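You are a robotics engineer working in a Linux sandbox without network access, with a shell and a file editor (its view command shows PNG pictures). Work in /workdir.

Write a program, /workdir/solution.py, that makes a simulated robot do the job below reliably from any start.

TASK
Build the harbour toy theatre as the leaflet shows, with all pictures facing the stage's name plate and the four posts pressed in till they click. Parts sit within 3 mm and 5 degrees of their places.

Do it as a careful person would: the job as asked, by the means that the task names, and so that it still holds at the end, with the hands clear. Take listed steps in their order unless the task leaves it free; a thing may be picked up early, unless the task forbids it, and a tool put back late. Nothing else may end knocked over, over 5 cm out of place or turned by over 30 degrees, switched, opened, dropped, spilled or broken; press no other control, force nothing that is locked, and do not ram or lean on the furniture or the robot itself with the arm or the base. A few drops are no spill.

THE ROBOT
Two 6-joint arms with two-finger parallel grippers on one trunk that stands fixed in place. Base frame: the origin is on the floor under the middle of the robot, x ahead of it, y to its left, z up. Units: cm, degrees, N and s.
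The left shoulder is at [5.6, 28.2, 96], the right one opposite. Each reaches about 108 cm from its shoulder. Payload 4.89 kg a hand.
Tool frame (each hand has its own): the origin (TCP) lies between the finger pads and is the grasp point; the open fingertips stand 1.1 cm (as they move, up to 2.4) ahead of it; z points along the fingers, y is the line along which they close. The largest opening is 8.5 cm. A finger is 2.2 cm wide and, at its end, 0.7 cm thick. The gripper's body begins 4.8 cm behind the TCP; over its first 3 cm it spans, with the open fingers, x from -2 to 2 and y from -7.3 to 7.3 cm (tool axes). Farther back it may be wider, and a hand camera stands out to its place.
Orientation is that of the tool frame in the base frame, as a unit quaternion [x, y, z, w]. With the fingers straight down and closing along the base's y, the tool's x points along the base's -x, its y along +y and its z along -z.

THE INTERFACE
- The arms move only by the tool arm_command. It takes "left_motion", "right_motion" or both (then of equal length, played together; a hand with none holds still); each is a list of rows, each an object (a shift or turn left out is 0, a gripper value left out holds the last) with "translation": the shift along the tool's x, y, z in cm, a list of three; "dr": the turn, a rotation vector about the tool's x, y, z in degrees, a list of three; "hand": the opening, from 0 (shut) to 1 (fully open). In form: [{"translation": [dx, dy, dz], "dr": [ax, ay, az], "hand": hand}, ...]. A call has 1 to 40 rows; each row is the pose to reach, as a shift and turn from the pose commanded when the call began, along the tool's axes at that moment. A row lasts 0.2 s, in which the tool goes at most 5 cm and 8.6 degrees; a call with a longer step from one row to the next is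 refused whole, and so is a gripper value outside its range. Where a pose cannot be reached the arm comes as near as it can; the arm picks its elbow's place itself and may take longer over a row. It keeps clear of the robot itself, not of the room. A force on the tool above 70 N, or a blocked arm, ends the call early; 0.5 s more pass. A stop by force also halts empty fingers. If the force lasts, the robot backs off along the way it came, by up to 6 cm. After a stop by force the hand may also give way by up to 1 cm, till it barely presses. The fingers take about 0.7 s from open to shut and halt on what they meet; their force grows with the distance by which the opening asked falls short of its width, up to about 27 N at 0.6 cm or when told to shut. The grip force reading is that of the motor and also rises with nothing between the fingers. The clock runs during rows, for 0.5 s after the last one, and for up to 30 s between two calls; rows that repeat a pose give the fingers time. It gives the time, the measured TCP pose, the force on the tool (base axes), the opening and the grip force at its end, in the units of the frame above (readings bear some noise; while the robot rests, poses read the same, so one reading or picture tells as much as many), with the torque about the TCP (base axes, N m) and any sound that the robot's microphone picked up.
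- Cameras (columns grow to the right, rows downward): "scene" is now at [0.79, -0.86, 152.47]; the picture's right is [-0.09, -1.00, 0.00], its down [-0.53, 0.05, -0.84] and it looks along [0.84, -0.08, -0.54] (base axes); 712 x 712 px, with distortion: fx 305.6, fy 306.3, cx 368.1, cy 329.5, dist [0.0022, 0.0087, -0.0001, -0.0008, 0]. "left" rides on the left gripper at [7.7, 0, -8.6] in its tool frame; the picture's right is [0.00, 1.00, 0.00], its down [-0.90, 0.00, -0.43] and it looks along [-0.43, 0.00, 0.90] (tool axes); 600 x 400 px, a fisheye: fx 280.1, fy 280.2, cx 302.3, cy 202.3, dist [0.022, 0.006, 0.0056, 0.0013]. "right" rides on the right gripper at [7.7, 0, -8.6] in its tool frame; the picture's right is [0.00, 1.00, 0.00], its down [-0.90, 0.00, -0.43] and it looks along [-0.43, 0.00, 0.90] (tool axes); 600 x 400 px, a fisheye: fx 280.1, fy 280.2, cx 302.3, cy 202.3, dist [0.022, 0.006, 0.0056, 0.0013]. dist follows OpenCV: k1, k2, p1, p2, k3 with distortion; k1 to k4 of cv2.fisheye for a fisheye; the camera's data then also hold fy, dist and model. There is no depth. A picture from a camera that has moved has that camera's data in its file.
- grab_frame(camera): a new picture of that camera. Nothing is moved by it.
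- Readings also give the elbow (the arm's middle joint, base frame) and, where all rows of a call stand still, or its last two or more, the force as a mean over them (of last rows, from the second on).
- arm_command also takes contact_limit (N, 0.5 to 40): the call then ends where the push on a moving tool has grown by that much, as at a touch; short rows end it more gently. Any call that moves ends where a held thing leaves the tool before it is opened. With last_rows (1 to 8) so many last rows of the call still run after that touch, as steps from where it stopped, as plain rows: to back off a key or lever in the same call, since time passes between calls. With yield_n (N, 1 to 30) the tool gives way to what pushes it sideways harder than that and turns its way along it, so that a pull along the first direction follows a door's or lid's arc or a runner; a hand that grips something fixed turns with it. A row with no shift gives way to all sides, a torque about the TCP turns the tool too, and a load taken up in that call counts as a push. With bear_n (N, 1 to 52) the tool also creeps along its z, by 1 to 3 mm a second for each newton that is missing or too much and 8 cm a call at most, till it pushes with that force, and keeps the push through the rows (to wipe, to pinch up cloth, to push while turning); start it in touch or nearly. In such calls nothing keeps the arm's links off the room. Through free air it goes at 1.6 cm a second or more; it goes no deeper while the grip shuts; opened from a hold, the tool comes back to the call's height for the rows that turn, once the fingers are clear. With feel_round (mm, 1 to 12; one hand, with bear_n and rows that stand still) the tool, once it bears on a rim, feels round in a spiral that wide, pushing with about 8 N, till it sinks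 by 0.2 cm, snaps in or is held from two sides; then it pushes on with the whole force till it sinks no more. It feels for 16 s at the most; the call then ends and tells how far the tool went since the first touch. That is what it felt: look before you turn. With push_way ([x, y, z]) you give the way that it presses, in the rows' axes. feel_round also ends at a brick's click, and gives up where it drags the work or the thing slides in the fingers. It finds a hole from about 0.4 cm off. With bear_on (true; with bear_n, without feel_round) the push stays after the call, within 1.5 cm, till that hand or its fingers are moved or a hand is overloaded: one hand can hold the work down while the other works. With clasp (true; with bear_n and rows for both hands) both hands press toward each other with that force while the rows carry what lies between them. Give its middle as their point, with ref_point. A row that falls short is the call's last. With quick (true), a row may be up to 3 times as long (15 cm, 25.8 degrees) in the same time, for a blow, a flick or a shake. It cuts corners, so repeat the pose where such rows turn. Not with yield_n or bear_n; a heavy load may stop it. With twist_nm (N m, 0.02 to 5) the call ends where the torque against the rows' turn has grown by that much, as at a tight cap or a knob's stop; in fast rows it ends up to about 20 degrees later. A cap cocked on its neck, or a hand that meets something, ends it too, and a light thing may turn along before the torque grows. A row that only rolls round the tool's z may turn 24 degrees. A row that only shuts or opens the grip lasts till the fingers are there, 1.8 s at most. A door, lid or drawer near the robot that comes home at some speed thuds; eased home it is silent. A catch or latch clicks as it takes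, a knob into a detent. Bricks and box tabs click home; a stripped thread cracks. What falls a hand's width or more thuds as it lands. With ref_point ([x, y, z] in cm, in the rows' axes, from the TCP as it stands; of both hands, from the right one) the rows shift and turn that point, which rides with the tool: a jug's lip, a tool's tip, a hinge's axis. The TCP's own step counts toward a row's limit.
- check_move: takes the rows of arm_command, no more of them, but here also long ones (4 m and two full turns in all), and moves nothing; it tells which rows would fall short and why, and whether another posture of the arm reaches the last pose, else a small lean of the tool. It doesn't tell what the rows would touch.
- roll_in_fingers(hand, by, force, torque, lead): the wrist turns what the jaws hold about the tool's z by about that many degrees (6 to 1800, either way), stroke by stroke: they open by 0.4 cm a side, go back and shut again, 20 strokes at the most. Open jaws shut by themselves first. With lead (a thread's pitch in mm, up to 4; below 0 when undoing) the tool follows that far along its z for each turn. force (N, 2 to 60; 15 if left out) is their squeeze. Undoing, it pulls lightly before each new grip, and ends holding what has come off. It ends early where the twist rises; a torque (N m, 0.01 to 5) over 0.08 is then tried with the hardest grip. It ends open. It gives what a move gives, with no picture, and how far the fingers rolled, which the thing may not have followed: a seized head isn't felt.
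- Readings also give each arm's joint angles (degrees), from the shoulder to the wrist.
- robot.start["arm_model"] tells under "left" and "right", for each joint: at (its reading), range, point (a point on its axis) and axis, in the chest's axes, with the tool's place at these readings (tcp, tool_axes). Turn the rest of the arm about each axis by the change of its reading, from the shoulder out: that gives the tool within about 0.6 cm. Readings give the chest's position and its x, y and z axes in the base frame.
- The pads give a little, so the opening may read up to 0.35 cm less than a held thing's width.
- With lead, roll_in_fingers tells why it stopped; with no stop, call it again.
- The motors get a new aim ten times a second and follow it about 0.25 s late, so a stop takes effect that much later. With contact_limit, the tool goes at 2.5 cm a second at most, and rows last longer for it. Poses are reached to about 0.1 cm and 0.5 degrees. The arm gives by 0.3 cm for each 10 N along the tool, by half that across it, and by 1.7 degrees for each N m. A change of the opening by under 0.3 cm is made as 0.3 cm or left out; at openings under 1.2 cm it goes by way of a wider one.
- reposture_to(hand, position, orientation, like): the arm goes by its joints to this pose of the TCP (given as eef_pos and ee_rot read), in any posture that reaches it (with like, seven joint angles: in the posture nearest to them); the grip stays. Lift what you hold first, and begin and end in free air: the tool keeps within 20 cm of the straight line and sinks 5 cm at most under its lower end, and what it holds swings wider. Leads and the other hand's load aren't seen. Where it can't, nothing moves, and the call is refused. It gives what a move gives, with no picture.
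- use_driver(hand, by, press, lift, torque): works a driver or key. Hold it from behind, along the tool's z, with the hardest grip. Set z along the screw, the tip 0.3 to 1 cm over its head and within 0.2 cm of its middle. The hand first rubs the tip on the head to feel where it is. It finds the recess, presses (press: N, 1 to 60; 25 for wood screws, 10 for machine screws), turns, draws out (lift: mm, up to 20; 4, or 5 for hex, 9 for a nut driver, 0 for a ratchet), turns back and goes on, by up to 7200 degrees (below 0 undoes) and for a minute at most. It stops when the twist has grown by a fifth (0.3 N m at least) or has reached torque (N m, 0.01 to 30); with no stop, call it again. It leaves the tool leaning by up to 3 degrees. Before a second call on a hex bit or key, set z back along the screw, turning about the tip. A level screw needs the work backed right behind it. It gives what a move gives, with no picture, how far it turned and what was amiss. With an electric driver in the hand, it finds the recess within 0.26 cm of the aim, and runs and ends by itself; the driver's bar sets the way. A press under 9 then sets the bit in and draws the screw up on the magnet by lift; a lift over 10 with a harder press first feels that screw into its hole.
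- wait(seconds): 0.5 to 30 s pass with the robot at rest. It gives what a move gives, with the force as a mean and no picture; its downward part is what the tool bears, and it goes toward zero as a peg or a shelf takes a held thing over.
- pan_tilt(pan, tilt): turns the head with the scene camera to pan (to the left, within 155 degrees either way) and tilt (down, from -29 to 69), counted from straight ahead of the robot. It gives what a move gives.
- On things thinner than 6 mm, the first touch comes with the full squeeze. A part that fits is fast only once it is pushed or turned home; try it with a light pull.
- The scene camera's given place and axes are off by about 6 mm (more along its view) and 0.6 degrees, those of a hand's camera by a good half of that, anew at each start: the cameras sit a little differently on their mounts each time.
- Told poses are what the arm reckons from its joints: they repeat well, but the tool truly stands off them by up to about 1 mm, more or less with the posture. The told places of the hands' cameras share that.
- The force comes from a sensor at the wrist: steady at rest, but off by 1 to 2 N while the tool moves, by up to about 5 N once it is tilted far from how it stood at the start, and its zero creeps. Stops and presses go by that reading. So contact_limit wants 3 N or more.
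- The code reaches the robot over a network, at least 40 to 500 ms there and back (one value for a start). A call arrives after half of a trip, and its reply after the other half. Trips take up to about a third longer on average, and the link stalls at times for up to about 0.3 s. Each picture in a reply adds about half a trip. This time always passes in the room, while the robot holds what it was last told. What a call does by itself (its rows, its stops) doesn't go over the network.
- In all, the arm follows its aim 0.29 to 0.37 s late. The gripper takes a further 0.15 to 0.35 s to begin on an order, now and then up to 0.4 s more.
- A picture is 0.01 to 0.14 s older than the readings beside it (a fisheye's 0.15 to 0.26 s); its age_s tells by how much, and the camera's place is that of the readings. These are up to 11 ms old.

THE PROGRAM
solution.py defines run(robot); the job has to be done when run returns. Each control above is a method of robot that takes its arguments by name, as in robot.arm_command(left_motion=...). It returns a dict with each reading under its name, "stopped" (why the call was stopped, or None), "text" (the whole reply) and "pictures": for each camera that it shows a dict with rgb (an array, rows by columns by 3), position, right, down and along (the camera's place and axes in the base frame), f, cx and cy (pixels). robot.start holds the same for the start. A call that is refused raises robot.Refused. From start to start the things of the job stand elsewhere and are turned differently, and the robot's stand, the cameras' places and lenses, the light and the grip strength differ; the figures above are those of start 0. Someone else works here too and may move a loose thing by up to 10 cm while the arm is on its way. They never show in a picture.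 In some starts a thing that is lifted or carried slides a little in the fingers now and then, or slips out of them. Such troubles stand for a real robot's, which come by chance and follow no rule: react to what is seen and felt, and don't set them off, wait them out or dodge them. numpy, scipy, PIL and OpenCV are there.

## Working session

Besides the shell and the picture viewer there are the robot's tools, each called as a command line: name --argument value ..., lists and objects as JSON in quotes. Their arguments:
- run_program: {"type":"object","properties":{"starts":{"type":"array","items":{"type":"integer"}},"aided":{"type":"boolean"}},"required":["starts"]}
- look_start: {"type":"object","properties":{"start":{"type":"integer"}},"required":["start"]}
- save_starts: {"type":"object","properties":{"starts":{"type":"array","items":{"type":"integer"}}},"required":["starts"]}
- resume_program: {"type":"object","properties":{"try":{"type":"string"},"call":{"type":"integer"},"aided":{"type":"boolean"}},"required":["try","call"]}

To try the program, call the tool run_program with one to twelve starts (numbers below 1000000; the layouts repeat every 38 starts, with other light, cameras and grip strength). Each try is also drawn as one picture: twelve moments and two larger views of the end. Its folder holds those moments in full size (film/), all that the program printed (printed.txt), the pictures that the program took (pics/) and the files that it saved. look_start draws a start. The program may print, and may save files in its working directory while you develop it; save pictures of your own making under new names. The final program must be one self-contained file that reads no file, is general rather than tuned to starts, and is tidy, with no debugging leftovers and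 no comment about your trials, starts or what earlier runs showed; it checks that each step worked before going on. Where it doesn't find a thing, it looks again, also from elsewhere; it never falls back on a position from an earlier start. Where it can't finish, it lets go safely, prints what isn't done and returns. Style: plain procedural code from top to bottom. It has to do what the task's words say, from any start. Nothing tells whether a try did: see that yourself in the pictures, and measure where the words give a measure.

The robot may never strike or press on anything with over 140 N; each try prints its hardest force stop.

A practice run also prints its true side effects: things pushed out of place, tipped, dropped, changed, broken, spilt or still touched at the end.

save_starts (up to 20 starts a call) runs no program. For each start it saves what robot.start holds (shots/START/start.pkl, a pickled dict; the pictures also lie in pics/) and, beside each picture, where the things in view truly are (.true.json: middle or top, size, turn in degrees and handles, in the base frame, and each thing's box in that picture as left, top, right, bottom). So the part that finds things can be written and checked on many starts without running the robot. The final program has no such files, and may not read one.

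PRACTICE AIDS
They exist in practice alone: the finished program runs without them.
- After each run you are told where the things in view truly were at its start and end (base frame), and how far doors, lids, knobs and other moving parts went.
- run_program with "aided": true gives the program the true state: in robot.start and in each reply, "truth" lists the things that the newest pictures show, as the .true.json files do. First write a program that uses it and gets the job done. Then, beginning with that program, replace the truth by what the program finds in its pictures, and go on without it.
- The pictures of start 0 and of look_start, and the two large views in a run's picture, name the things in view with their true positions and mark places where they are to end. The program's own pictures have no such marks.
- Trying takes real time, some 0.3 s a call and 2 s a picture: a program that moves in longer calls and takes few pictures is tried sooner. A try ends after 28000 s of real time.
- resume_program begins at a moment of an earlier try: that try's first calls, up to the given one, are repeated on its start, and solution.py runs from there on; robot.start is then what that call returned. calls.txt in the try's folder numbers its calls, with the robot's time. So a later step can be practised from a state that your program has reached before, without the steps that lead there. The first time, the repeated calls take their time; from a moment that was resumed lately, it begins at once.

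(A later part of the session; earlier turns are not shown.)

View /workdir/dev/a.png

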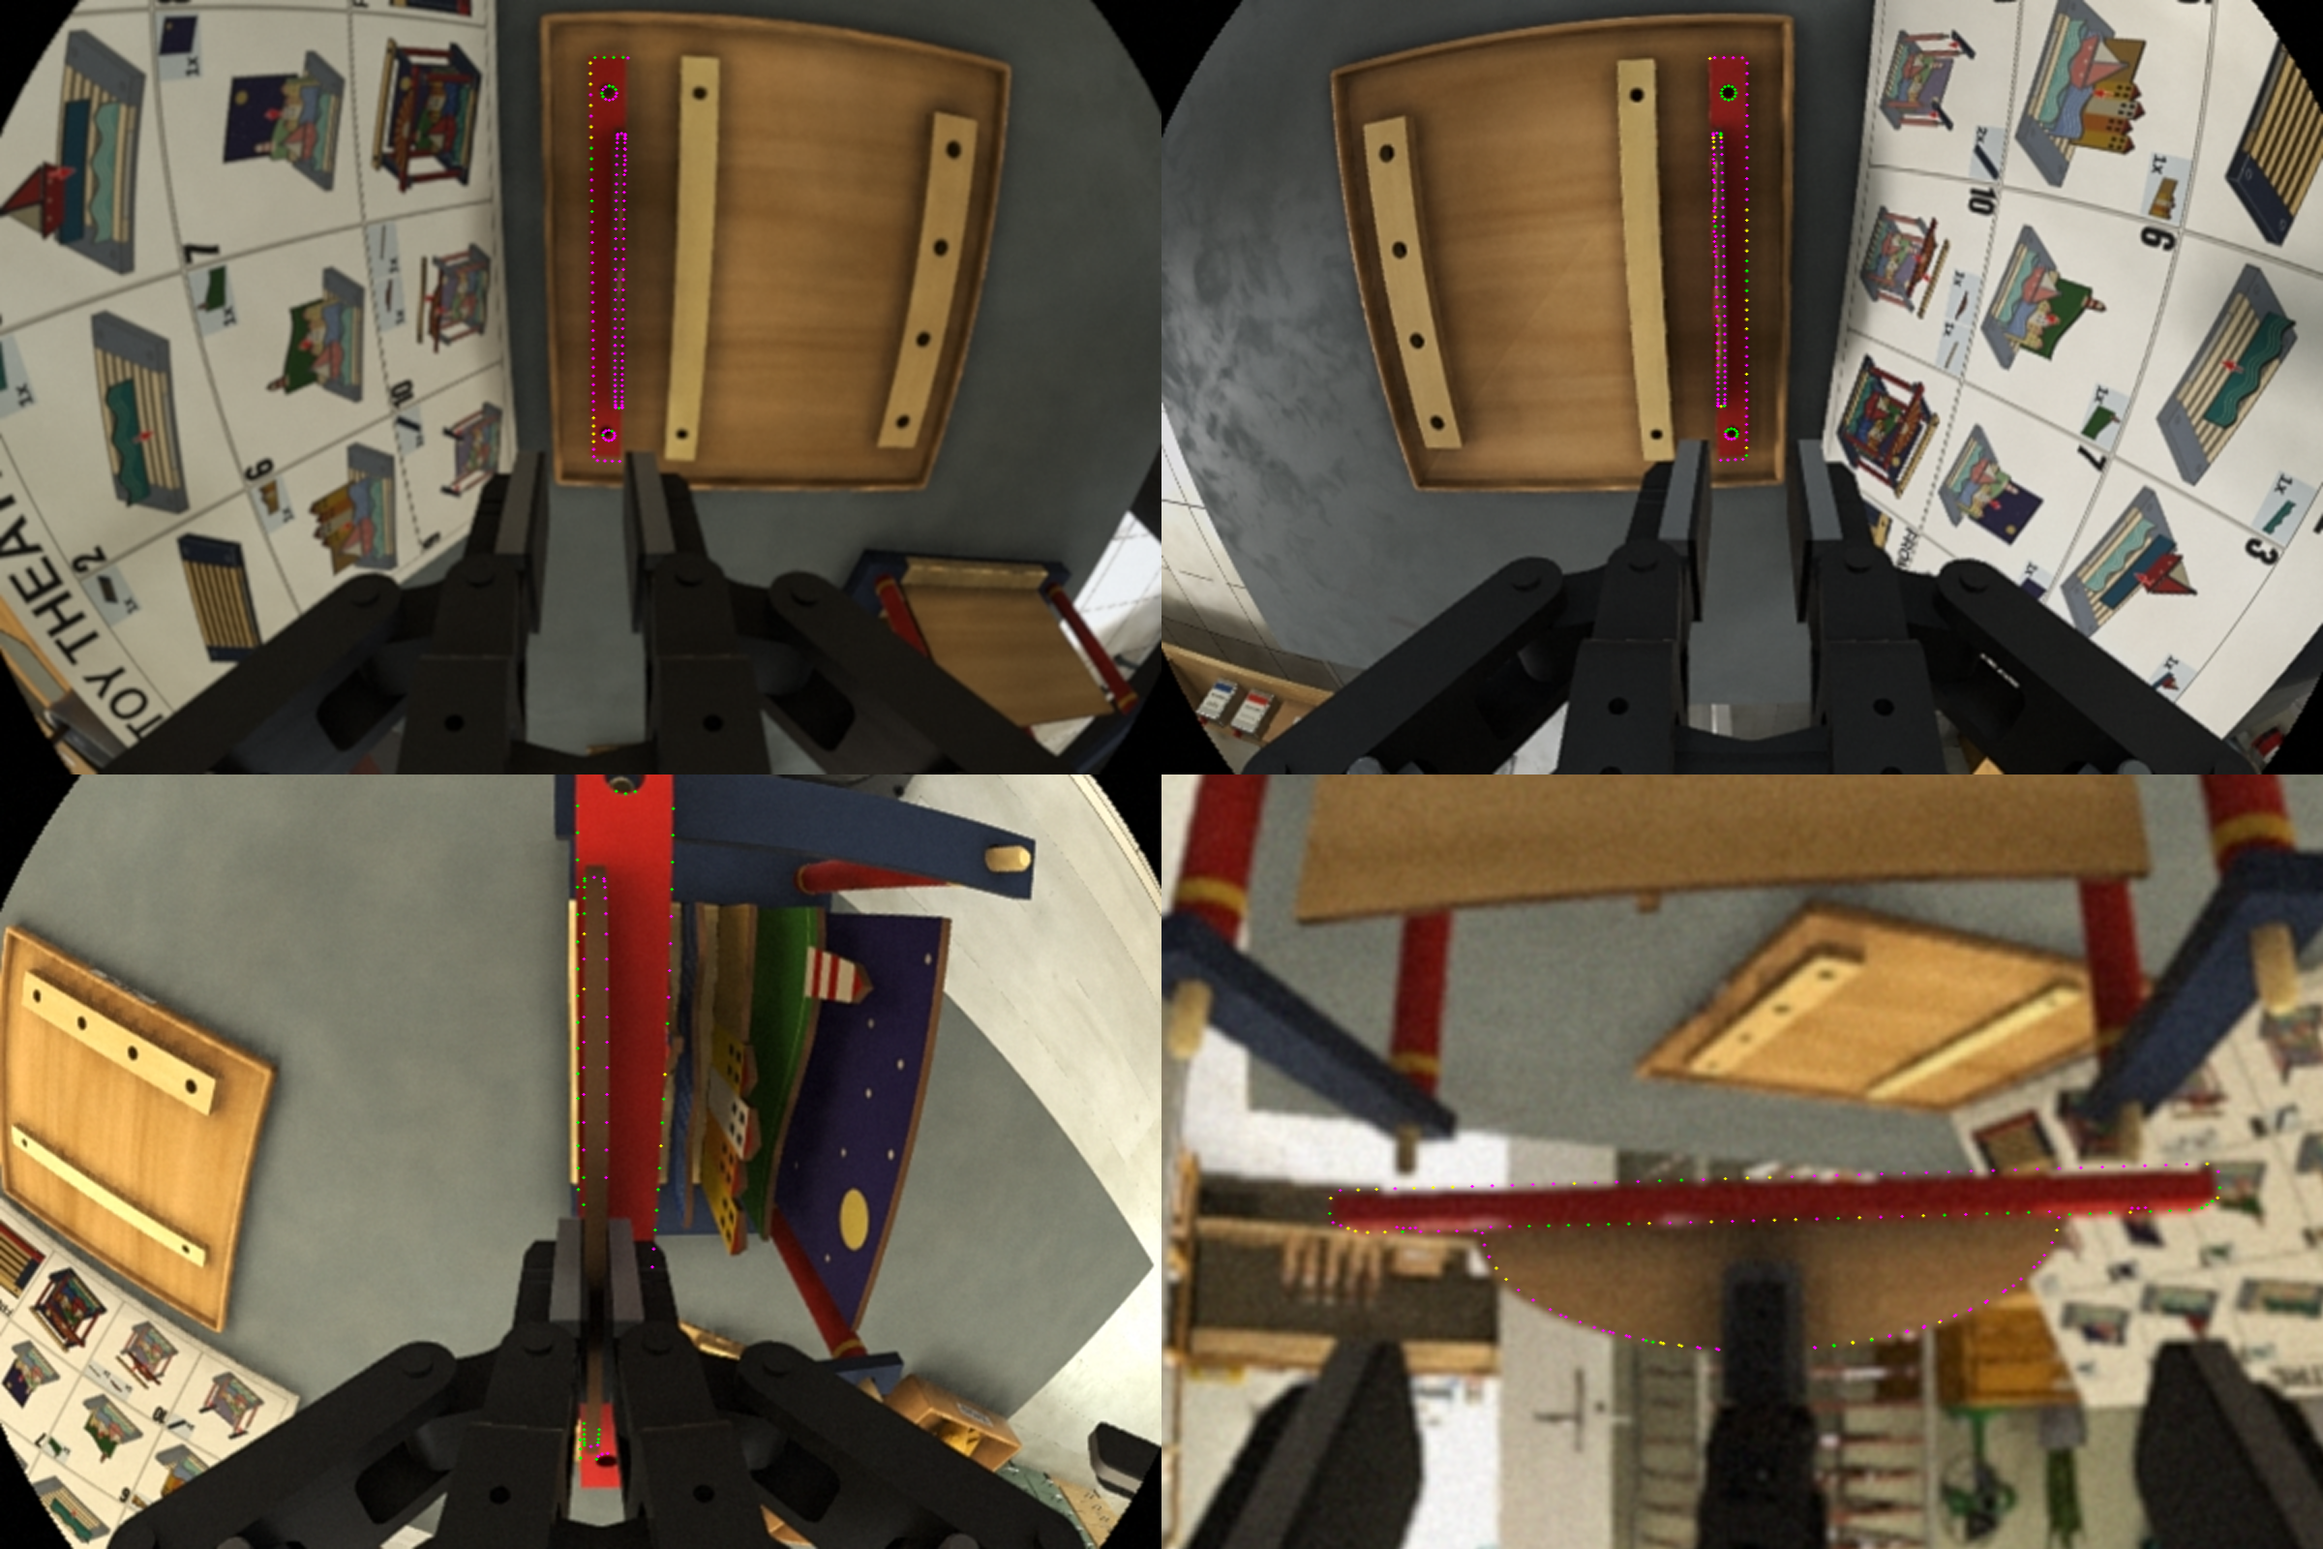

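```bash
cd /workdir && wc -l src/* dev/*.py && cat src/a_shapes.py
```

```text
  224 src/a_shapes.py
  258 src/b_vision.py
  142 src/c_motion.py
  460 src/d_steps.py
   15 dev/_x.py
   41 dev/cam.py
   44 dev/core.py
   59 dev/dbg.py
   36 dev/fit0.py
   17 dev/h8.py
   37 dev/kin.py
   37 dev/lib0.py
   27 dev/m2.py
   33 dev/m3.py
   44 dev/m_stage.py
   30 dev/off.py
   12 dev/rep.py
   11 dev/t1.py
   17 dev/t2.py
   24 dev/t3.py
    9 dev/t4.py
    6 dev/t5.py
   11 dev/t6.py
   21 dev/x1.py
   18 dev/x2.py
 1633 total
"""Builds the harbour toy theatre: six flats, four posts, two rails and two beams, in the leaflet's order.

Every thing is a small model of coloured faces that is matched to the pictures. Poses are 4 x 4 matrices in the
base frame; lengths are in cm and angles in degrees.
"""
import itertools

import cv2
import numpy as np
from scipy.spatial.transform import Rotation

TABLE_Z = 74.0
STAGE_HEIGHT = 2.0
SLOT_PITCH, SLOT_DEPTH = 2.1, 1.2
HOLE_X, HOLE_Y = 10.5, 5.8
PEG_LENGTH, POST_BODY, POST_LENGTH = 1.2, 15.0, 18.5
BAR_HEIGHT = 0.9
CAMERA_IN_TOOL = np.array([7.7, 0.0, -8.6])

GREY, NAVY = (100, 105, 100), (42, 50, 75)
WOOD, PINE, OAK = (225, 190, 110), (205, 165, 100), (165, 118, 62)
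DARK, RIM, BACK, WHITE = (22, 18, 16), (105, 70, 45), (150, 115, 75), (190, 178, 150)
RED, GOLD, YELLOW, ROOF = (165, 32, 28), (205, 150, 45), (185, 145, 20), (120, 28, 18)
HIDDEN = (np.nan,) * 3


# ---------------------------------------------------------------- poses

def pose(x=0.0, y=0.0, z=0.0, yaw=0.0, pitch=0.0, roll=0.0):
    matrix = np.eye(4)
    matrix[:3, :3] = Rotation.from_euler("ZYX", [yaw, pitch, roll], degrees=True).as_matrix()
    matrix[:3, 3] = x, y, z
    return matrix


def offsets(steps):
    """Poses from rows of a shift and a rotation vector."""
    steps = np.asarray(steps, float)
    matrix = np.zeros(steps.shape[:-1] + (4, 4))
    matrix[..., :3, :3] = Rotation.from_rotvec(steps[..., 3:], degrees=True).as_matrix()
    matrix[..., :3, 3] = steps[..., :3]
    matrix[..., 3, 3] = 1
    return matrix


def between(first, second):
    """The shift and rotation vector, in the first pose's axes, that lead to the second."""
    matrix = np.linalg.solve(first, second)
    return np.r_[matrix[:3, 3], Rotation.from_matrix(matrix[:3, :3]).as_rotvec(degrees=True)]


def carried(matrix, points):
    return np.asarray(points, float) @ matrix[:3, :3].T + matrix[:3, 3]


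def unit(vectors):
    return vectors / np.maximum(np.linalg.norm(vectors, axis=-1, keepdims=True), 1e-12)


def wrapped(angle, middle=0.0, period=360.0):
    return (angle - middle + period / 2) % period - period / 2 + middle


def bearing(vector):
    return np.degrees(np.arctan2(vector[1], vector[0]))


def level(angle):
    return np.array([np.cos(np.radians(angle)), np.sin(np.radians(angle)), 0.0])


# ---------------------------------------------------------------- shapes

LYING, STANDING, SIDEWAYS = pose(), pose(roll=90), pose(yaw=90, roll=90)


def rectangle(left, right, low, high):
    return [(left, low), (right, low), (right, high), (left, high)]


def disc(x, y, radius, corners=12):
    return [np.array([x, y]) + radius * level(360 * (i + 0.5) / corners)[:2] for i in range(corners)]


def paint(outline, height, colour, plane=LYING):
    """One face from an anticlockwise outline, as a list of (corners, colour)."""
    return [(carried(plane, [(a, b, height) for a, b in outline]), colour)]


def prism(outline, low, high, colour, plane=LYING, top=None, bottom=None):
    lower, upper = (carried(plane, [(a, b, c) for a, b in outline]) for c in (low, high))
    sides = [(np.array([lower[i - 1], lower[i], upper[i], upper[i - 1]]), colour) for i in range(len(outline))]
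    return sides + [(upper, top or colour), (lower[::-1], bottom or colour)]


def shape(faces, spacing=0.6):
    """Prepares faces for ray casting, and samples their edges."""
    prepared, edges = [], {}
    for corners, colour in faces:
        following = np.roll(corners, -1, 0)
        normal = unit(np.cross(corners, following).sum(0))
        first = unit(corners[1] - corners[0])
        basis = np.array([first, np.cross(normal, first), normal])
        prepared.append((basis, corners[0] @ normal, corners @ basis[:2].T, colour))
        edges.update({frozenset((tuple(a.round(3)), tuple(b.round(3)))): (a, b) for a, b in zip(corners, following)})
    points, spans = [], []
    for a, b in edges.values():
        count = int(np.ceil(np.linalg.norm(b - a) / spacing))
        points += [a + (b - a) * (i + 0.5) / count for i in range(count)]
        spans += [(b - a) / count] * count
    return {"faces": prepared, "points": np.array(points), "spans": np.array(spans)}


def flat_faces(skyline, colour, patches=()):
    """A flat with its origin in the middle of its lower edge and its picture toward -y."""
    faces = prism([(-8.5, 0), (8.5, 0)] + list(skyline)[::-1], -0.2, 0.2, RIM, STANDING, colour, BACK)
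    for layer, (outline, tint) in enumerate(patches):
        faces += paint(outline, 0.201 + layer * 1e-4, tint, STANDING)
    return faces


def wavy(mean, swing, crest, period, slope=0.0):
    return [(x, mean + slope * x + swing * np.cos(2 * np.pi * (x - crest) / period)) for x in np.linspace(-8.5, 8.5, 25)]


def boat_faces():
    hull = [(-5.8, 2.8), (0.6, 2.8), (1.9, 5.6), (-7.0, 5.6)]
    jib, mainsail = [(-6.3, 6.05), (-2.85, 6.05), (-2.85, 10.6)], [(-2.45, 6.05), (1.5, 6.05), (-2.45, 11.5)]
    faces = flat_faces([(-8.5, 3.2), (8.5, 3.2)], (25, 85, 115))
    for outline, colour in ((hull, RED), (jib, WHITE), (mainsail, RED), (rectangle(-2.85, -2.45, 5.6, 11.8), NAVY)):
        faces += prism(outline, -0.2, 0.202, RIM, STANDING, colour, BACK)
    return faces


def houses_faces():
    skyline, patches = [(-8.5, 6.6), (-1.9, 6.6)], []
    for left, eaves, colour in ((-1.9, 7.4, YELLOW), (0.7, 8.8, WHITE), (3.3, 8.0, (180, 100, 12)), (5.9, 9.4, YELLOW)):
        roof = [(left, eaves), (left + 1.3, eaves + 1.3), (left + 2.6, eaves)]
        skyline += roof
        patches += [(rectangle(left, left + 2.6, 1.0, eaves), colour), (roof[::-1], ROOF)]
    return flat_faces(skyline, (165, 125, 55), patches)


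def lighthouse_faces():
    def storey(low, high):
        below, above = (1.1 - (h - 9.0) * 0.095 for h in (low, high))
        return [(-5.7 - below, low), (-5.7 + below, low), (-5.7 + above, high), (-5.7 - above, high)]

    faces = flat_faces(wavy(8.8, 1.2, -5.0, 20.4), (45, 100, 30))
    faces += prism(storey(9.0, 13.2), -0.2, 0.202, RIM, STANDING, WHITE, BACK)
    faces += prism([(-6.5, 13.2), (-4.9, 13.2), (-5.7, 14.3)], -0.2, 0.202, RIM, STANDING, RED, BACK)
    for low in (9.84, 11.52):
        faces += paint(storey(low, low + 0.84), 0.203, RED, STANDING)
    return faces


def stage_faces():
    """The stage with its origin in the middle of its top and its name plate toward -y."""
    faces = prism(rectangle(-12.5, 12.5, -7.5, 7.5), -STAGE_HEIGHT, 0, NAVY)
    faces += prism(rectangle(-8.6, 8.6, -7.501, 7.501), -SLOT_DEPTH, 0.001, WOOD)
    for slot in range(6):
        y = (slot - 2.5) * SLOT_PITCH
        faces += paint(rectangle(-8.6, 8.6, y - 0.22, y + 0.22), 0.002, DARK)
    for x, y in itertools.product((-HOLE_X, HOLE_X), (-HOLE_Y, HOLE_Y)):
        faces += paint(disc(x, y, 0.52), 0.002, (12, 14, 20))
    return faces


def holder_faces():
    faces = prism(rectangle(-9.7, 9.7, -10.2, 10.2), 0, 0.6, BACK, top=OAK)
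    for left, right in ((-9.7, -8.7), (-6, 6), (8.7, 9.7)):
        faces += prism(rectangle(left, right, -10.2, 10.2), 0.6, 1.85, RIM, top=PINE)
    for y in 3.5 * (np.arange(6) - 2.5):
        faces += paint(rectangle(-6, 6, y - 0.22, y + 0.22), 1.851, (70, 45, 20))
    return faces


def tray_faces():
    faces = prism(rectangle(-14.7, 14.7, -13.6, 13.6), 0, 0.4, OAK)
    for side in (-1, 1):
        faces += prism(rectangle(side * 14.5 - 0.2, side * 14.5 + 0.2, -13.6, 13.6), 0.4, 1.6, OAK)
        faces += prism(rectangle(-14.7, 14.7, side * 13.4 - 0.2, side * 13.4 + 0.2), 0.4, 1.6, OAK)
    return faces + prism(rectangle(-11, 11, -11.4, -8.4), 0.4, 1.6, OAK, top=WOOD)


def post_faces():
    """A post with its origin at its lower tip."""
    shoulder = PEG_LENGTH + POST_BODY
    faces = prism(disc(0, 0, 0.5), 0.1, PEG_LENGTH, WOOD) + prism(disc(0, 0, 0.33), shoulder, POST_LENGTH - 0.1, WOOD)
    faces += prism(disc(0, 0, 0.81), PEG_LENGTH, shoulder, RED)
    for low in (1.95, 15.0):
        faces += prism(disc(0, 0, 0.83), low, low + 0.45, GOLD)
    return faces


def bar_faces(length, hole, colour):
    """A rail or beam with its origin in the middle of its underside."""
    faces = prism(rectangle(-length / 2, length / 2, -1, 1), 0, BAR_HEIGHT, colour)
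    for x in (-hole, hole):
        faces += paint(disc(x, 0, 0.41), BAR_HEIGHT + 0.001, DARK)
    return faces


def sunburst_faces():
    crest = [(8.25 * x, BAR_HEIGHT + 3.6 * y) for x, y, _ in map(level, np.linspace(0, 180, 17))]
    return bar_faces(25, HOLE_X, RED) + prism(crest, 0.45, 0.85, RIM, STANDING, (185, 95, 28), BACK)


def fingertips(width):
    """How far the fingertips stand ahead of the TCP at an opening."""
    return 2.45 - 1.35 * (width / 8.5) ** 2


def gripper_faces(width):
    """The gripper's outline, a little oversize; it only serves to leave out what it hides."""
    tip, half = fingertips(width), width / 2
    faces = prism(rectangle(-1.7, 1.7, -4, 4), -7, -4.7, HIDDEN) + prism(rectangle(-3.9, 3.9, -4, 4), -16, -6.5, HIDDEN)
    links = [(half - 0.1, tip - 3.4), (1.0, -5.0), (7.3, -5.0), (half + 3.4, tip - 4.7), (half + 1.6, tip - 3.4)]
    for plane in (SIDEWAYS, pose(yaw=180) @ SIDEWAYS):
        faces += prism(rectangle(half, half + 0.9, tip - 3.8, tip + 0.15), -1.2, 1.2, HIDDEN, plane)
        faces += prism(links, -1.7, 1.7, HIDDEN, plane)
    return faces
```

```bash
cd /workdir && cat src/b_vision.py
```

```text
# ---------------------------------------------------------------- vision

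scene = []
lenses = {name: np.zeros(10) for name in ("scene", "left", "right")}


def add_thing(name, faces, where, on=None, **more):
    thing = {"name": name, **shape(faces), "pose": where, "on": on, **more}
    scene.append(thing)
    return thing


def load_of(thing):
    return [other for other in scene if other["on"] is thing]


def put(thing, where):
    """Notes a thing's new pose; what rides on it goes along."""
    for other in load_of(thing):
        put(other, where @ np.linalg.solve(thing["pose"], other["pose"]))
    thing["pose"] = where


def make_view(name, picture, grippers):
    told = np.eye(4)
    told[:3, :3] = Rotation.from_matrix(np.array([picture[k] for k in ("right", "down", "along")]).T).as_matrix()
    told[:3, 3] = picture["position"]
    return {"name": name, "told": told, "drift": np.zeros(6), "picture": picture, "grippers": grippers,
            "image": picture["rgb"].astype(np.float32)}


def camera_of(view):
    """The camera's pose, focal lengths, centre and radial terms, with the calibration applied."""
    picture, lens = view["picture"], lenses[view["name"]]
    terms = np.array(picture["dist"], float)[:4 if picture["model"] == "fisheye" else 2]
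    terms[0] += lens[9] / 100
    return (view["told"] @ offsets(lens[:6] + view["drift"]), np.array([picture["f"], picture["fy"]]) * (1 + lens[6] / 100),
            np.array([picture["cx"], picture["cy"]]) + lens[7:9], np.r_[terms[::-1], 1])


def project(view, points):
    frame, focal, centre, terms = camera_of(view)
    local = (points - frame[:3, 3]) @ frame[:3, :3]
    aside = np.hypot(local[..., 0], local[..., 1]) + 1e-9
    if view["picture"]["model"] == "fisheye":
        radius = np.arctan2(aside, local[..., 2])
    else:
        radius = aside / np.maximum(local[..., 2], aside / 10)
    return local[..., :2] * (radius * np.polyval(terms, radius ** 2) / aside)[..., None] * focal + centre


def rays(view, pixels):
    frame, focal, centre, terms = camera_of(view)
    plain = (pixels - centre) / focal
    radius = bent = np.linalg.norm(plain, axis=1)
    for _ in range(8):
        radius = bent / np.polyval(terms, radius ** 2)
    angle = radius if view["picture"]["model"] == "fisheye" else np.arctan(radius)
    return frame[:3, 3], np.c_[unit(plain) * np.sin(angle)[:, None], np.cos(angle)] @ frame[:3, :3].T


def in_picture(view, pixels, margin=6):
    size = np.array(view["image"].shape[1::-1])
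    inside = ((pixels > margin) & (pixels < size - margin)).all(-1)
    return inside & (np.linalg.norm(pixels - size / 2, axis=-1) < size[0] / 2 - margin)


def cast(view, pixels):
    """The distance and colour that the model of the scene shows at these pixels."""
    eye, directions = rays(view, pixels)
    distance = (eye[2] - TABLE_Z) / np.maximum(-directions[:, 2], 0.01)
    colours = np.tile(np.array(GREY, float), (len(pixels), 1))
    for thing in scene + view["grippers"]:
        origin = (eye - thing["pose"][:3, 3]) @ thing["pose"][:3, :3]
        local = directions @ thing["pose"][:3, :3]
        box = np.array([thing["points"].min(0) - 0.3, thing["points"].max(0) + 0.3])
        bounds = (box - origin)[:, None] / (local + 1e-12)
        index = np.flatnonzero(bounds.min(0).max(1).clip(0) < bounds.max(0).min(1))
        local = local[index].T
        for basis, height, outline, colour in thing["faces"] if len(index) else ():
            start = basis @ origin
            if start[2] <= height:
                continue
            way = basis @ local
            length = (height - start[2]) / np.minimum(way[2], -1e-9)
            u, v = start[:2, None] + length * way[:2]
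            (left, low), (right, high) = outline.min(0), outline.max(0)
            near = np.flatnonzero((u > left) & (u < right) & (v > low) & (v < high) & (length < distance[index]))
            if len(near):
                (u0, v0), (u1, v1) = outline.T[:, :, None], np.roll(outline, 1, 0).T[:, :, None]
                u, v = u[near], v[near]
                crossed = ((v0 > v) != (v1 > v)) & (u < u0 + (v - v0) * (u1 - u0) / (v1 - v0 + 1e-12))
                hit = near[crossed.sum(0) % 2 == 1]
                distance[index[hit]], colours[index[hit]] = length[hit], colour
    return distance, colours


def edge_normals(view, points, spans):
    pixels = project(view, points)
    along = (project(view, points + 0.02 * spans) - pixels) / 0.02
    return pixels, unit(along[:, ::-1] * (-1, 1)), np.linalg.norm(along, axis=1)


def both_sides(view, pixels, normals, gap):
    distance, colours = cast(view, np.r_[pixels - gap * normals, pixels + gap * normals])
    return distance.reshape(2, -1), colours.reshape(2, -1, 3)


def visible_edges(view, group):
    """Samples of a group's edges that should show: points and spans in its first thing's axes, colour steps, weights."""
    points = np.concatenate([carried(thing["pose"], thing["points"]) for thing in group])
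    spans = np.concatenate([thing["spans"] @ thing["pose"][:3, :3].T for thing in group])
    pixels, normals, lengths = edge_normals(view, points, spans)
    keep = np.flatnonzero(in_picture(view, pixels) & (lengths > 0.3))
    distance, colours = both_sides(view, pixels[keep], normals[keep], 0.05)
    unhidden = distance.min(0) > np.linalg.norm(points[keep] - camera_of(view)[0][:3, 3], axis=1) - 0.3
    keep = keep[unhidden & (np.abs(colours[1] - colours[0]).sum(1) > 1)]
    colours = both_sides(view, pixels[keep], normals[keep], 1.3)[1]
    steps = colours[1] - colours[0]
    strong = np.linalg.norm(steps, axis=1) > 30
    keep, frame = keep[strong], group[0]["pose"]
    return (carried(np.linalg.inv(frame), points[keep]), spans[keep] @ frame[:3, :3], steps[strong],
            np.minimum(lengths[keep] / 4, 1))


def sample(image, pixels):
    pixels = pixels.astype(np.float32)
    return cv2.remap(image, pixels[..., 0], pixels[..., 1], cv2.INTER_CUBIC, borderMode=cv2.BORDER_REPLICATE)


def match_edges(view, pixels, normals, steps, reach):
    """How far along its normal each expected colour step lies in the picture, and how clearly it shows (0 to 1)."""
    shifts = np.arange(-reach - 2, reach + 2.01, 0.5)
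    lines = pixels[:, None] + shifts[:, None] * normals[:, None]
    profile = sum(sample(view["image"], lines + k * normals[:, None, ::-1] * (1, -1)) for k in (-1, 0, 1)) / 3
    change = profile[:, 2:] - profile[:, :-2]
    change = (change[:, :-2] + 2 * change[:, 1:-1] + change[:, 2:]) / 4
    slope = np.einsum("nsc,nc->ns", change, unit(steps))
    before, middle, after, shifts = slope[:, :-2], slope[:, 1:-1], slope[:, 2:], shifts[3:-3]
    clear = np.clip(middle / (0.25 * np.linalg.norm(steps, axis=1))[:, None], 0, 1.5)
    clear *= (middle >= before) & (middle > after)
    clear *= (middle / (np.linalg.norm(change[:, 1:-1], axis=2) + 1e-6)) ** 2
    best = np.arange(len(pixels)), (clear * np.exp(-(shifts / reach) ** 2)).argmax(1)
    fine = 0.25 * (before[best] - after[best]) / np.minimum(before[best] - 2 * middle[best] + after[best], -1e-6)
    return shifts[best[1]] + fine.clip(-0.5, 0.5), np.clip(2 * clear[best] - 0.3, 0, 1)


def edge_equations(view, frame, edges, reach):
    """Misses in pixels, their weights, and their slopes by the thing's pose, the camera's pose and the lens."""
    local, spans, steps, weights = edges
    points = carried(frame, local)
    pixels, normals, _ = edge_normals(view, points, spans @ frame[:3, :3].T)
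    misses, clear = match_edges(view, pixels, normals, steps, reach)
    slope = np.stack([((project(view, points + 1e-3 * axis) - pixels) * normals).sum(1) / 1e-3 for axis in np.eye(3)], 1)

    def by_pose(matrix):
        return np.c_[slope @ matrix[:3, :3], np.radians(np.cross(points - matrix[:3, 3], slope)) @ matrix[:3, :3]]

    camera, focal, centre, _ = camera_of(view)
    outward = ((pixels - centre) * normals).sum(1) / 100
    by_lens = np.c_[outward, normals, outward * (((pixels - centre) / focal) ** 2).sum(1)]
    return misses, weights * clear, by_pose(frame), -by_pose(camera), by_lens


def align(views, groups, spreads, drifts=None, lens_spread=0.0, reaches=(6, 4, 2.5, 2)):
    """Moves each group till its edges lie on those in the views, and tells for each what share of them does.

    The spreads say how far each group's pose, each view's pose and the first camera's calibration may be off.
    """
    spread = np.r_[np.ravel(spreads), np.ravel(drifts or [np.zeros(6)] * len(views)), lens_spread * np.ones(10)]
    total, first_view = np.zeros(len(spread)), 6 * len(groups)
    for turn, reach in enumerate(reaches):
        if turn % 2 == 0:
            edges = [[visible_edges(view, group) for group in groups] for view in views]
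        blocks, found, expected = [(np.zeros((1, len(spread))), [0], [0])], np.zeros(len(groups)), np.zeros(len(groups))
        for (v, view), (g, group) in itertools.product(enumerate(views), enumerate(groups)):
            if len(edges[v][g][0]):
                misses, weights, by_thing, by_camera, by_lens = edge_equations(view, group[0]["pose"], edges[v][g], reach)
                slopes = np.zeros((len(misses), len(spread)))
                slopes[:, 6 * g:][:, :6], slopes[:, first_view + 6 * v:][:, :6] = by_thing, by_camera
                slopes[:, -10:] = np.c_[by_camera, by_lens]
                blocks.append((slopes * spread, misses, weights))
                found[g] += weights[np.abs(misses) < 1.0].sum()
                expected[g] += edges[v][g][3].sum()
        slopes, misses, weights = (np.concatenate(column) for column in zip(*blocks))
        step = np.zeros(len(spread))
        for tolerance in reach * np.geomspace(0.7, 0.25, 8):
            weighted = slopes.T * weights / (1 + ((misses - slopes @ step) / tolerance) ** 2)
            step = np.linalg.solve(weighted @ slopes + np.eye(len(spread)), weighted @ misses - total)
        total += step
        step = step * spread
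        for g, group in enumerate(groups):
            put(group[0], group[0]["pose"] @ offsets(step[6 * g:][:6]))
        for v, view in enumerate(views):
            view["drift"] = view["drift"] + step[first_view + 6 * v:][:6]
        lenses[views[0]["name"]] += step[-10:]
    return found / (expected + 10)


def tones(colours):
    """Colours as brightness and two hues, on a scale on which exposure and colour cast only add a constant."""
    mix = np.array([[0.25, 0.25, 0.25], [0.8, -0.8, 0.0], [0.4, 0.4, -0.8]], np.float32)
    return np.log(np.maximum(colours, 0) + 20) @ mix.T


def colour_dots(view, group, gap):
    """Points on both sides of a group's edges, gap cm from them, in its first thing's axes, with their tones."""
    frame = group[0]["pose"]
    local, spans, _, weights = visible_edges(view, group)
    chosen = np.flatnonzero(np.diff(np.floor(np.r_[0, np.cumsum(weights)] * 120 / max(weights.sum(), 1))))
    points = carried(frame, local[chosen])
    pixels, normals, _ = edge_normals(view, points, spans[chosen] @ frame[:3, :3].T)
    camera, focal = camera_of(view)[:2]
    away = np.linalg.norm(points - camera[:3, 3], axis=1)
    pixels = np.concatenate([pixels + (side * gap * focal[0] / away)[:, None] * normals for side in (-1, -0.4, 0.4, 1)])
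    (eye, directions), (distance, colours), away = rays(view, pixels), cast(view, pixels), np.tile(away, 4)
    dots = eye + directions * np.where(np.abs(distance - away) < 4, distance, away)[:, None]
    known = np.isfinite(colours[:, 0])
    return carried(np.linalg.inv(frame), dots[known]), tones(colours[known])


def likeness(view, image, dots, expected, poses):
    """The correlation between the dots' tones and the picture's, for each of many poses."""
    scores = []
    for some in np.array_split(poses, len(poses) // 1000 + 1):
        pixels = project(view, dots @ some[:, :3, :3].transpose(0, 2, 1) + some[:, None, :3, 3])
        seen = sample(image, pixels)
        seen = (seen - seen.mean(1, keepdims=True)) * in_picture(view, pixels)[..., None]
        scores.append(unit(seen.reshape(len(some), -1)) @ unit((expected - expected.mean(0)).ravel()))
    return np.concatenate(scores)


def search(views, group, span, step):
    """Puts a group where, within a span around its pose, it looks most like the views, and tells how alike they are."""
    start, span = group[0]["pose"], np.array(span, float)
    size = np.linalg.norm(group[0]["points"].std(0))
    steps = np.r_[[step] * 3, [np.degrees(step / size / 1.5)] * 3] * (span > 0)
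    counts = np.ceil(span / np.maximum(steps, 1e-9)).astype(int)
    grid = np.array(list(itertools.product(*(range(-n, n + 1) for n in counts)))) * steps
    around = np.array(list(itertools.product(*((-1, 0, 1) if n else (0,) for n in counts))))
    templates = [(view, *colour_dots(view, group, max(1.2 * step, 0.5))) for view in views]
    templates = [template for template in templates if len(template[1]) > 20]
    if not templates:
        return 0.0
    for _ in range(4):
        scores = 0
        for view, dots, expected in templates:
            camera, focal = camera_of(view)[:2]
            blur = 0.3 * steps[:3].max() * focal[0] / np.linalg.norm(start[:3, 3] - camera[:3, 3])
            image = cv2.GaussianBlur(tones(view["image"]), (0, 0), max(blur, 0.6))
            scores = scores + likeness(view, image, dots, expected, start @ offsets(grid)) / len(templates)
        best = grid[np.argsort(-scores)[:12]]
        steps = steps / 2
        grid = np.unique((best[:, None] + around * steps).reshape(-1, 6).round(6), axis=0)
    put(group[0], start @ offsets(best[0]))
    return scores.max()
```

```bash
cd /workdir && cat src/c_motion.py
```

```text
# ---------------------------------------------------------------- motion

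SIDES = {"left": 1, "right": -1}
OTHER = {"left": "right", "right": "left"}
CLEAR_Z = TABLE_Z + 23.0
GIVE = 0.04

robot = None
readings, sounds = {}, []
hands = {side: {"pose": pose()} for side in SIDES}


class Trouble(Exception):
    """A step did not work."""


def note(reply):
    readings.update(reply)
    sounds.extend(line for line in reply.get("text", "").splitlines() if line.startswith("heard"))
    for side in SIDES:
        tool = pose(*reply[side + "_eef_pos"])
        tool[:3, :3] = Rotation.from_quat(reply[side + "_ee_rot"]).as_matrix()
        put(hands[side], tool)
    return reply


def tool_of(side):
    return hands[side]["pose"]


def look(name):
    grippers = [{**shape(gripper_faces(readings[side + "_width"]), 10), "pose": tool_of(side)} for side in SIDES]
    return make_view(name, robot.grab_frame(camera=name)["pictures"][name], grippers)


def fingers_down(point, yaw, lean=0.0):
    return pose(*point, yaw, 180 - lean)


def raised(where, height):
    return pose(z=height) @ where


def at_height(where, z):
    return raised(where, z - where[2, 3])


def from_shoulder(side, point):
    return np.asarray(point) - (6.0, 42.0 * SIDES[side], 96.0)


def arm_bearing(side, tool):
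    """The way that the arm's plane points; the wrist lies 24.2 behind the TCP and 13.4 beside that plane."""
    wrist = from_shoulder(side, tool[:3, 3] - 24.2 * tool[:3, 2])
    return bearing(wrist) + SIDES[side] * np.degrees(np.arcsin(13.4 / max(np.hypot(*wrist[:2]), 13.4)))


def spare_reach(side, tool):
    """By how much the upper arm and forearm (81.7 together) are longer than this pose needs."""
    across = level(arm_bearing(side, tool) + 90)
    wrist = from_shoulder(side, tool[:3, 3] - 24.2 * tool[:3, 2])
    return 81.7 - np.linalg.norm(wrist + SIDES[side] * 13.4 * across - 10 * unit(np.cross(tool[:3, 2], across)))


def within_reach(side, tool, spare=1.0):
    """The pose, leaned outward about the TCP as far as the arm needs to get there."""
    axis = level(bearing(from_shoulder(side, tool[:3, 3])) - 90) @ tool[:3, :3]
    for lean in np.arange(0, 40, 0.5):
        leaned = tool @ offsets(np.r_[0, 0, 0, lean * axis])
        if spare_reach(side, leaned) > spare:
            return leaned
    raise Trouble(f"the {side} arm can't reach {tool[:3, 3].round()}")


def wrist_turn(side, tool):
    """How far the wrist is turned from the middle of its range at this pose."""
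    quaternion = Rotation.from_matrix((tool @ pose(pitch=180))[:3, :3]).as_quat()
    return wrapped(2 * bearing(quaternion[[3, 2]]) - arm_bearing(side, tool))


def command(side, poses, opening=None, **options):
    """One arm command through these poses of the tool."""
    steps = [between(tool_of(side), where) for where in poses]
    rows = [{"translation": step[:3].tolist(), "dr": step[3:].tolist()} for step in steps]
    if opening is not None:
        rows[0]["hand"] = opening / 8.5
    return note(robot.arm_command(**{side + "_motion": rows}, **options))


def glide(side, target, opening=None, pace=1.0, **options):
    """Eases the tool straight to a pose, turning it the way round that the wrist allows."""
    start = tool_of(side)
    turn = sum(sign * (wrist_turn(side, where) + arm_bearing(side, where)) for sign, where in ((1, target), (-1, start)))
    shift = target[:3, 3] - start[:3, 3]
    tilt = between(pose(yaw=turn) @ start, target)[3:]

    def part_way(share):
        where = pose(yaw=share * turn) @ start @ offsets(np.r_[0, 0, 0, share * tilt])
        where[:3, 3] = start[:3, 3] + share * shift
        return where

    count = int(max(np.linalg.norm(shift) / 3.0, (abs(turn) + np.linalg.norm(tilt)) / 5.2) / pace) + 2
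    if count > 32:
        glide(side, part_way(0.5), opening, pace, **options)
        return readings if readings["stopped"] else glide(side, target, opening, pace, **options)
    shares = (1 - np.cos(np.linspace(0, np.pi, count + 1)[1:])) / 2
    return command(side, [part_way(share) for share in shares] + [target] * 2, opening, **options)


def move(side, target, opening=None, pace=1.0, **options):
    """Goes through free air, leaning the tool where the arm is too short, and checks that it got there."""
    target = within_reach(side, target, 0.3)
    glide(side, target, opening, pace, **options)
    if readings["stopped"] or np.linalg.norm(between(tool_of(side), target)[:3]) > 1.0:
        raise Trouble(f"the {side} arm fell short of {target[:3, 3].round()}: {readings['stopped']}")


def travel(side, target, opening=None, z=CLEAR_Z):
    """Goes up to a clear height, across, and down to a pose."""
    if tool_of(side)[2, 3] < z - 0.5:
        move(side, at_height(tool_of(side), z))
    move(side, at_height(target, max(z, target[2, 3])), opening)
    if target[2, 3] < z - 0.5:
        move(side, target)


def set_opening(side, opening):
    return command(side, [tool_of(side)] * 4, opening)


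def park(side):
    travel(side, fingers_down((42, 56 * SIDES[side], CLEAR_Z + 8), 0), 8.5)


def aimed(point, yaw, distance, lean=0.0, roll=0.0, ahead=12.0):
    """The tool's pose from which its camera sees a point at that distance, that many degrees off the fingers' way."""
    tool = pose(yaw=yaw, roll=roll) @ pose(pitch=180 - lean)
    sight = np.array([-np.sin(np.radians(ahead)), 0, np.cos(np.radians(ahead))])
    tool[:3, 3] = point - tool[:3, :3] @ (CAMERA_IN_TOOL + distance * sight)
    return tool
```

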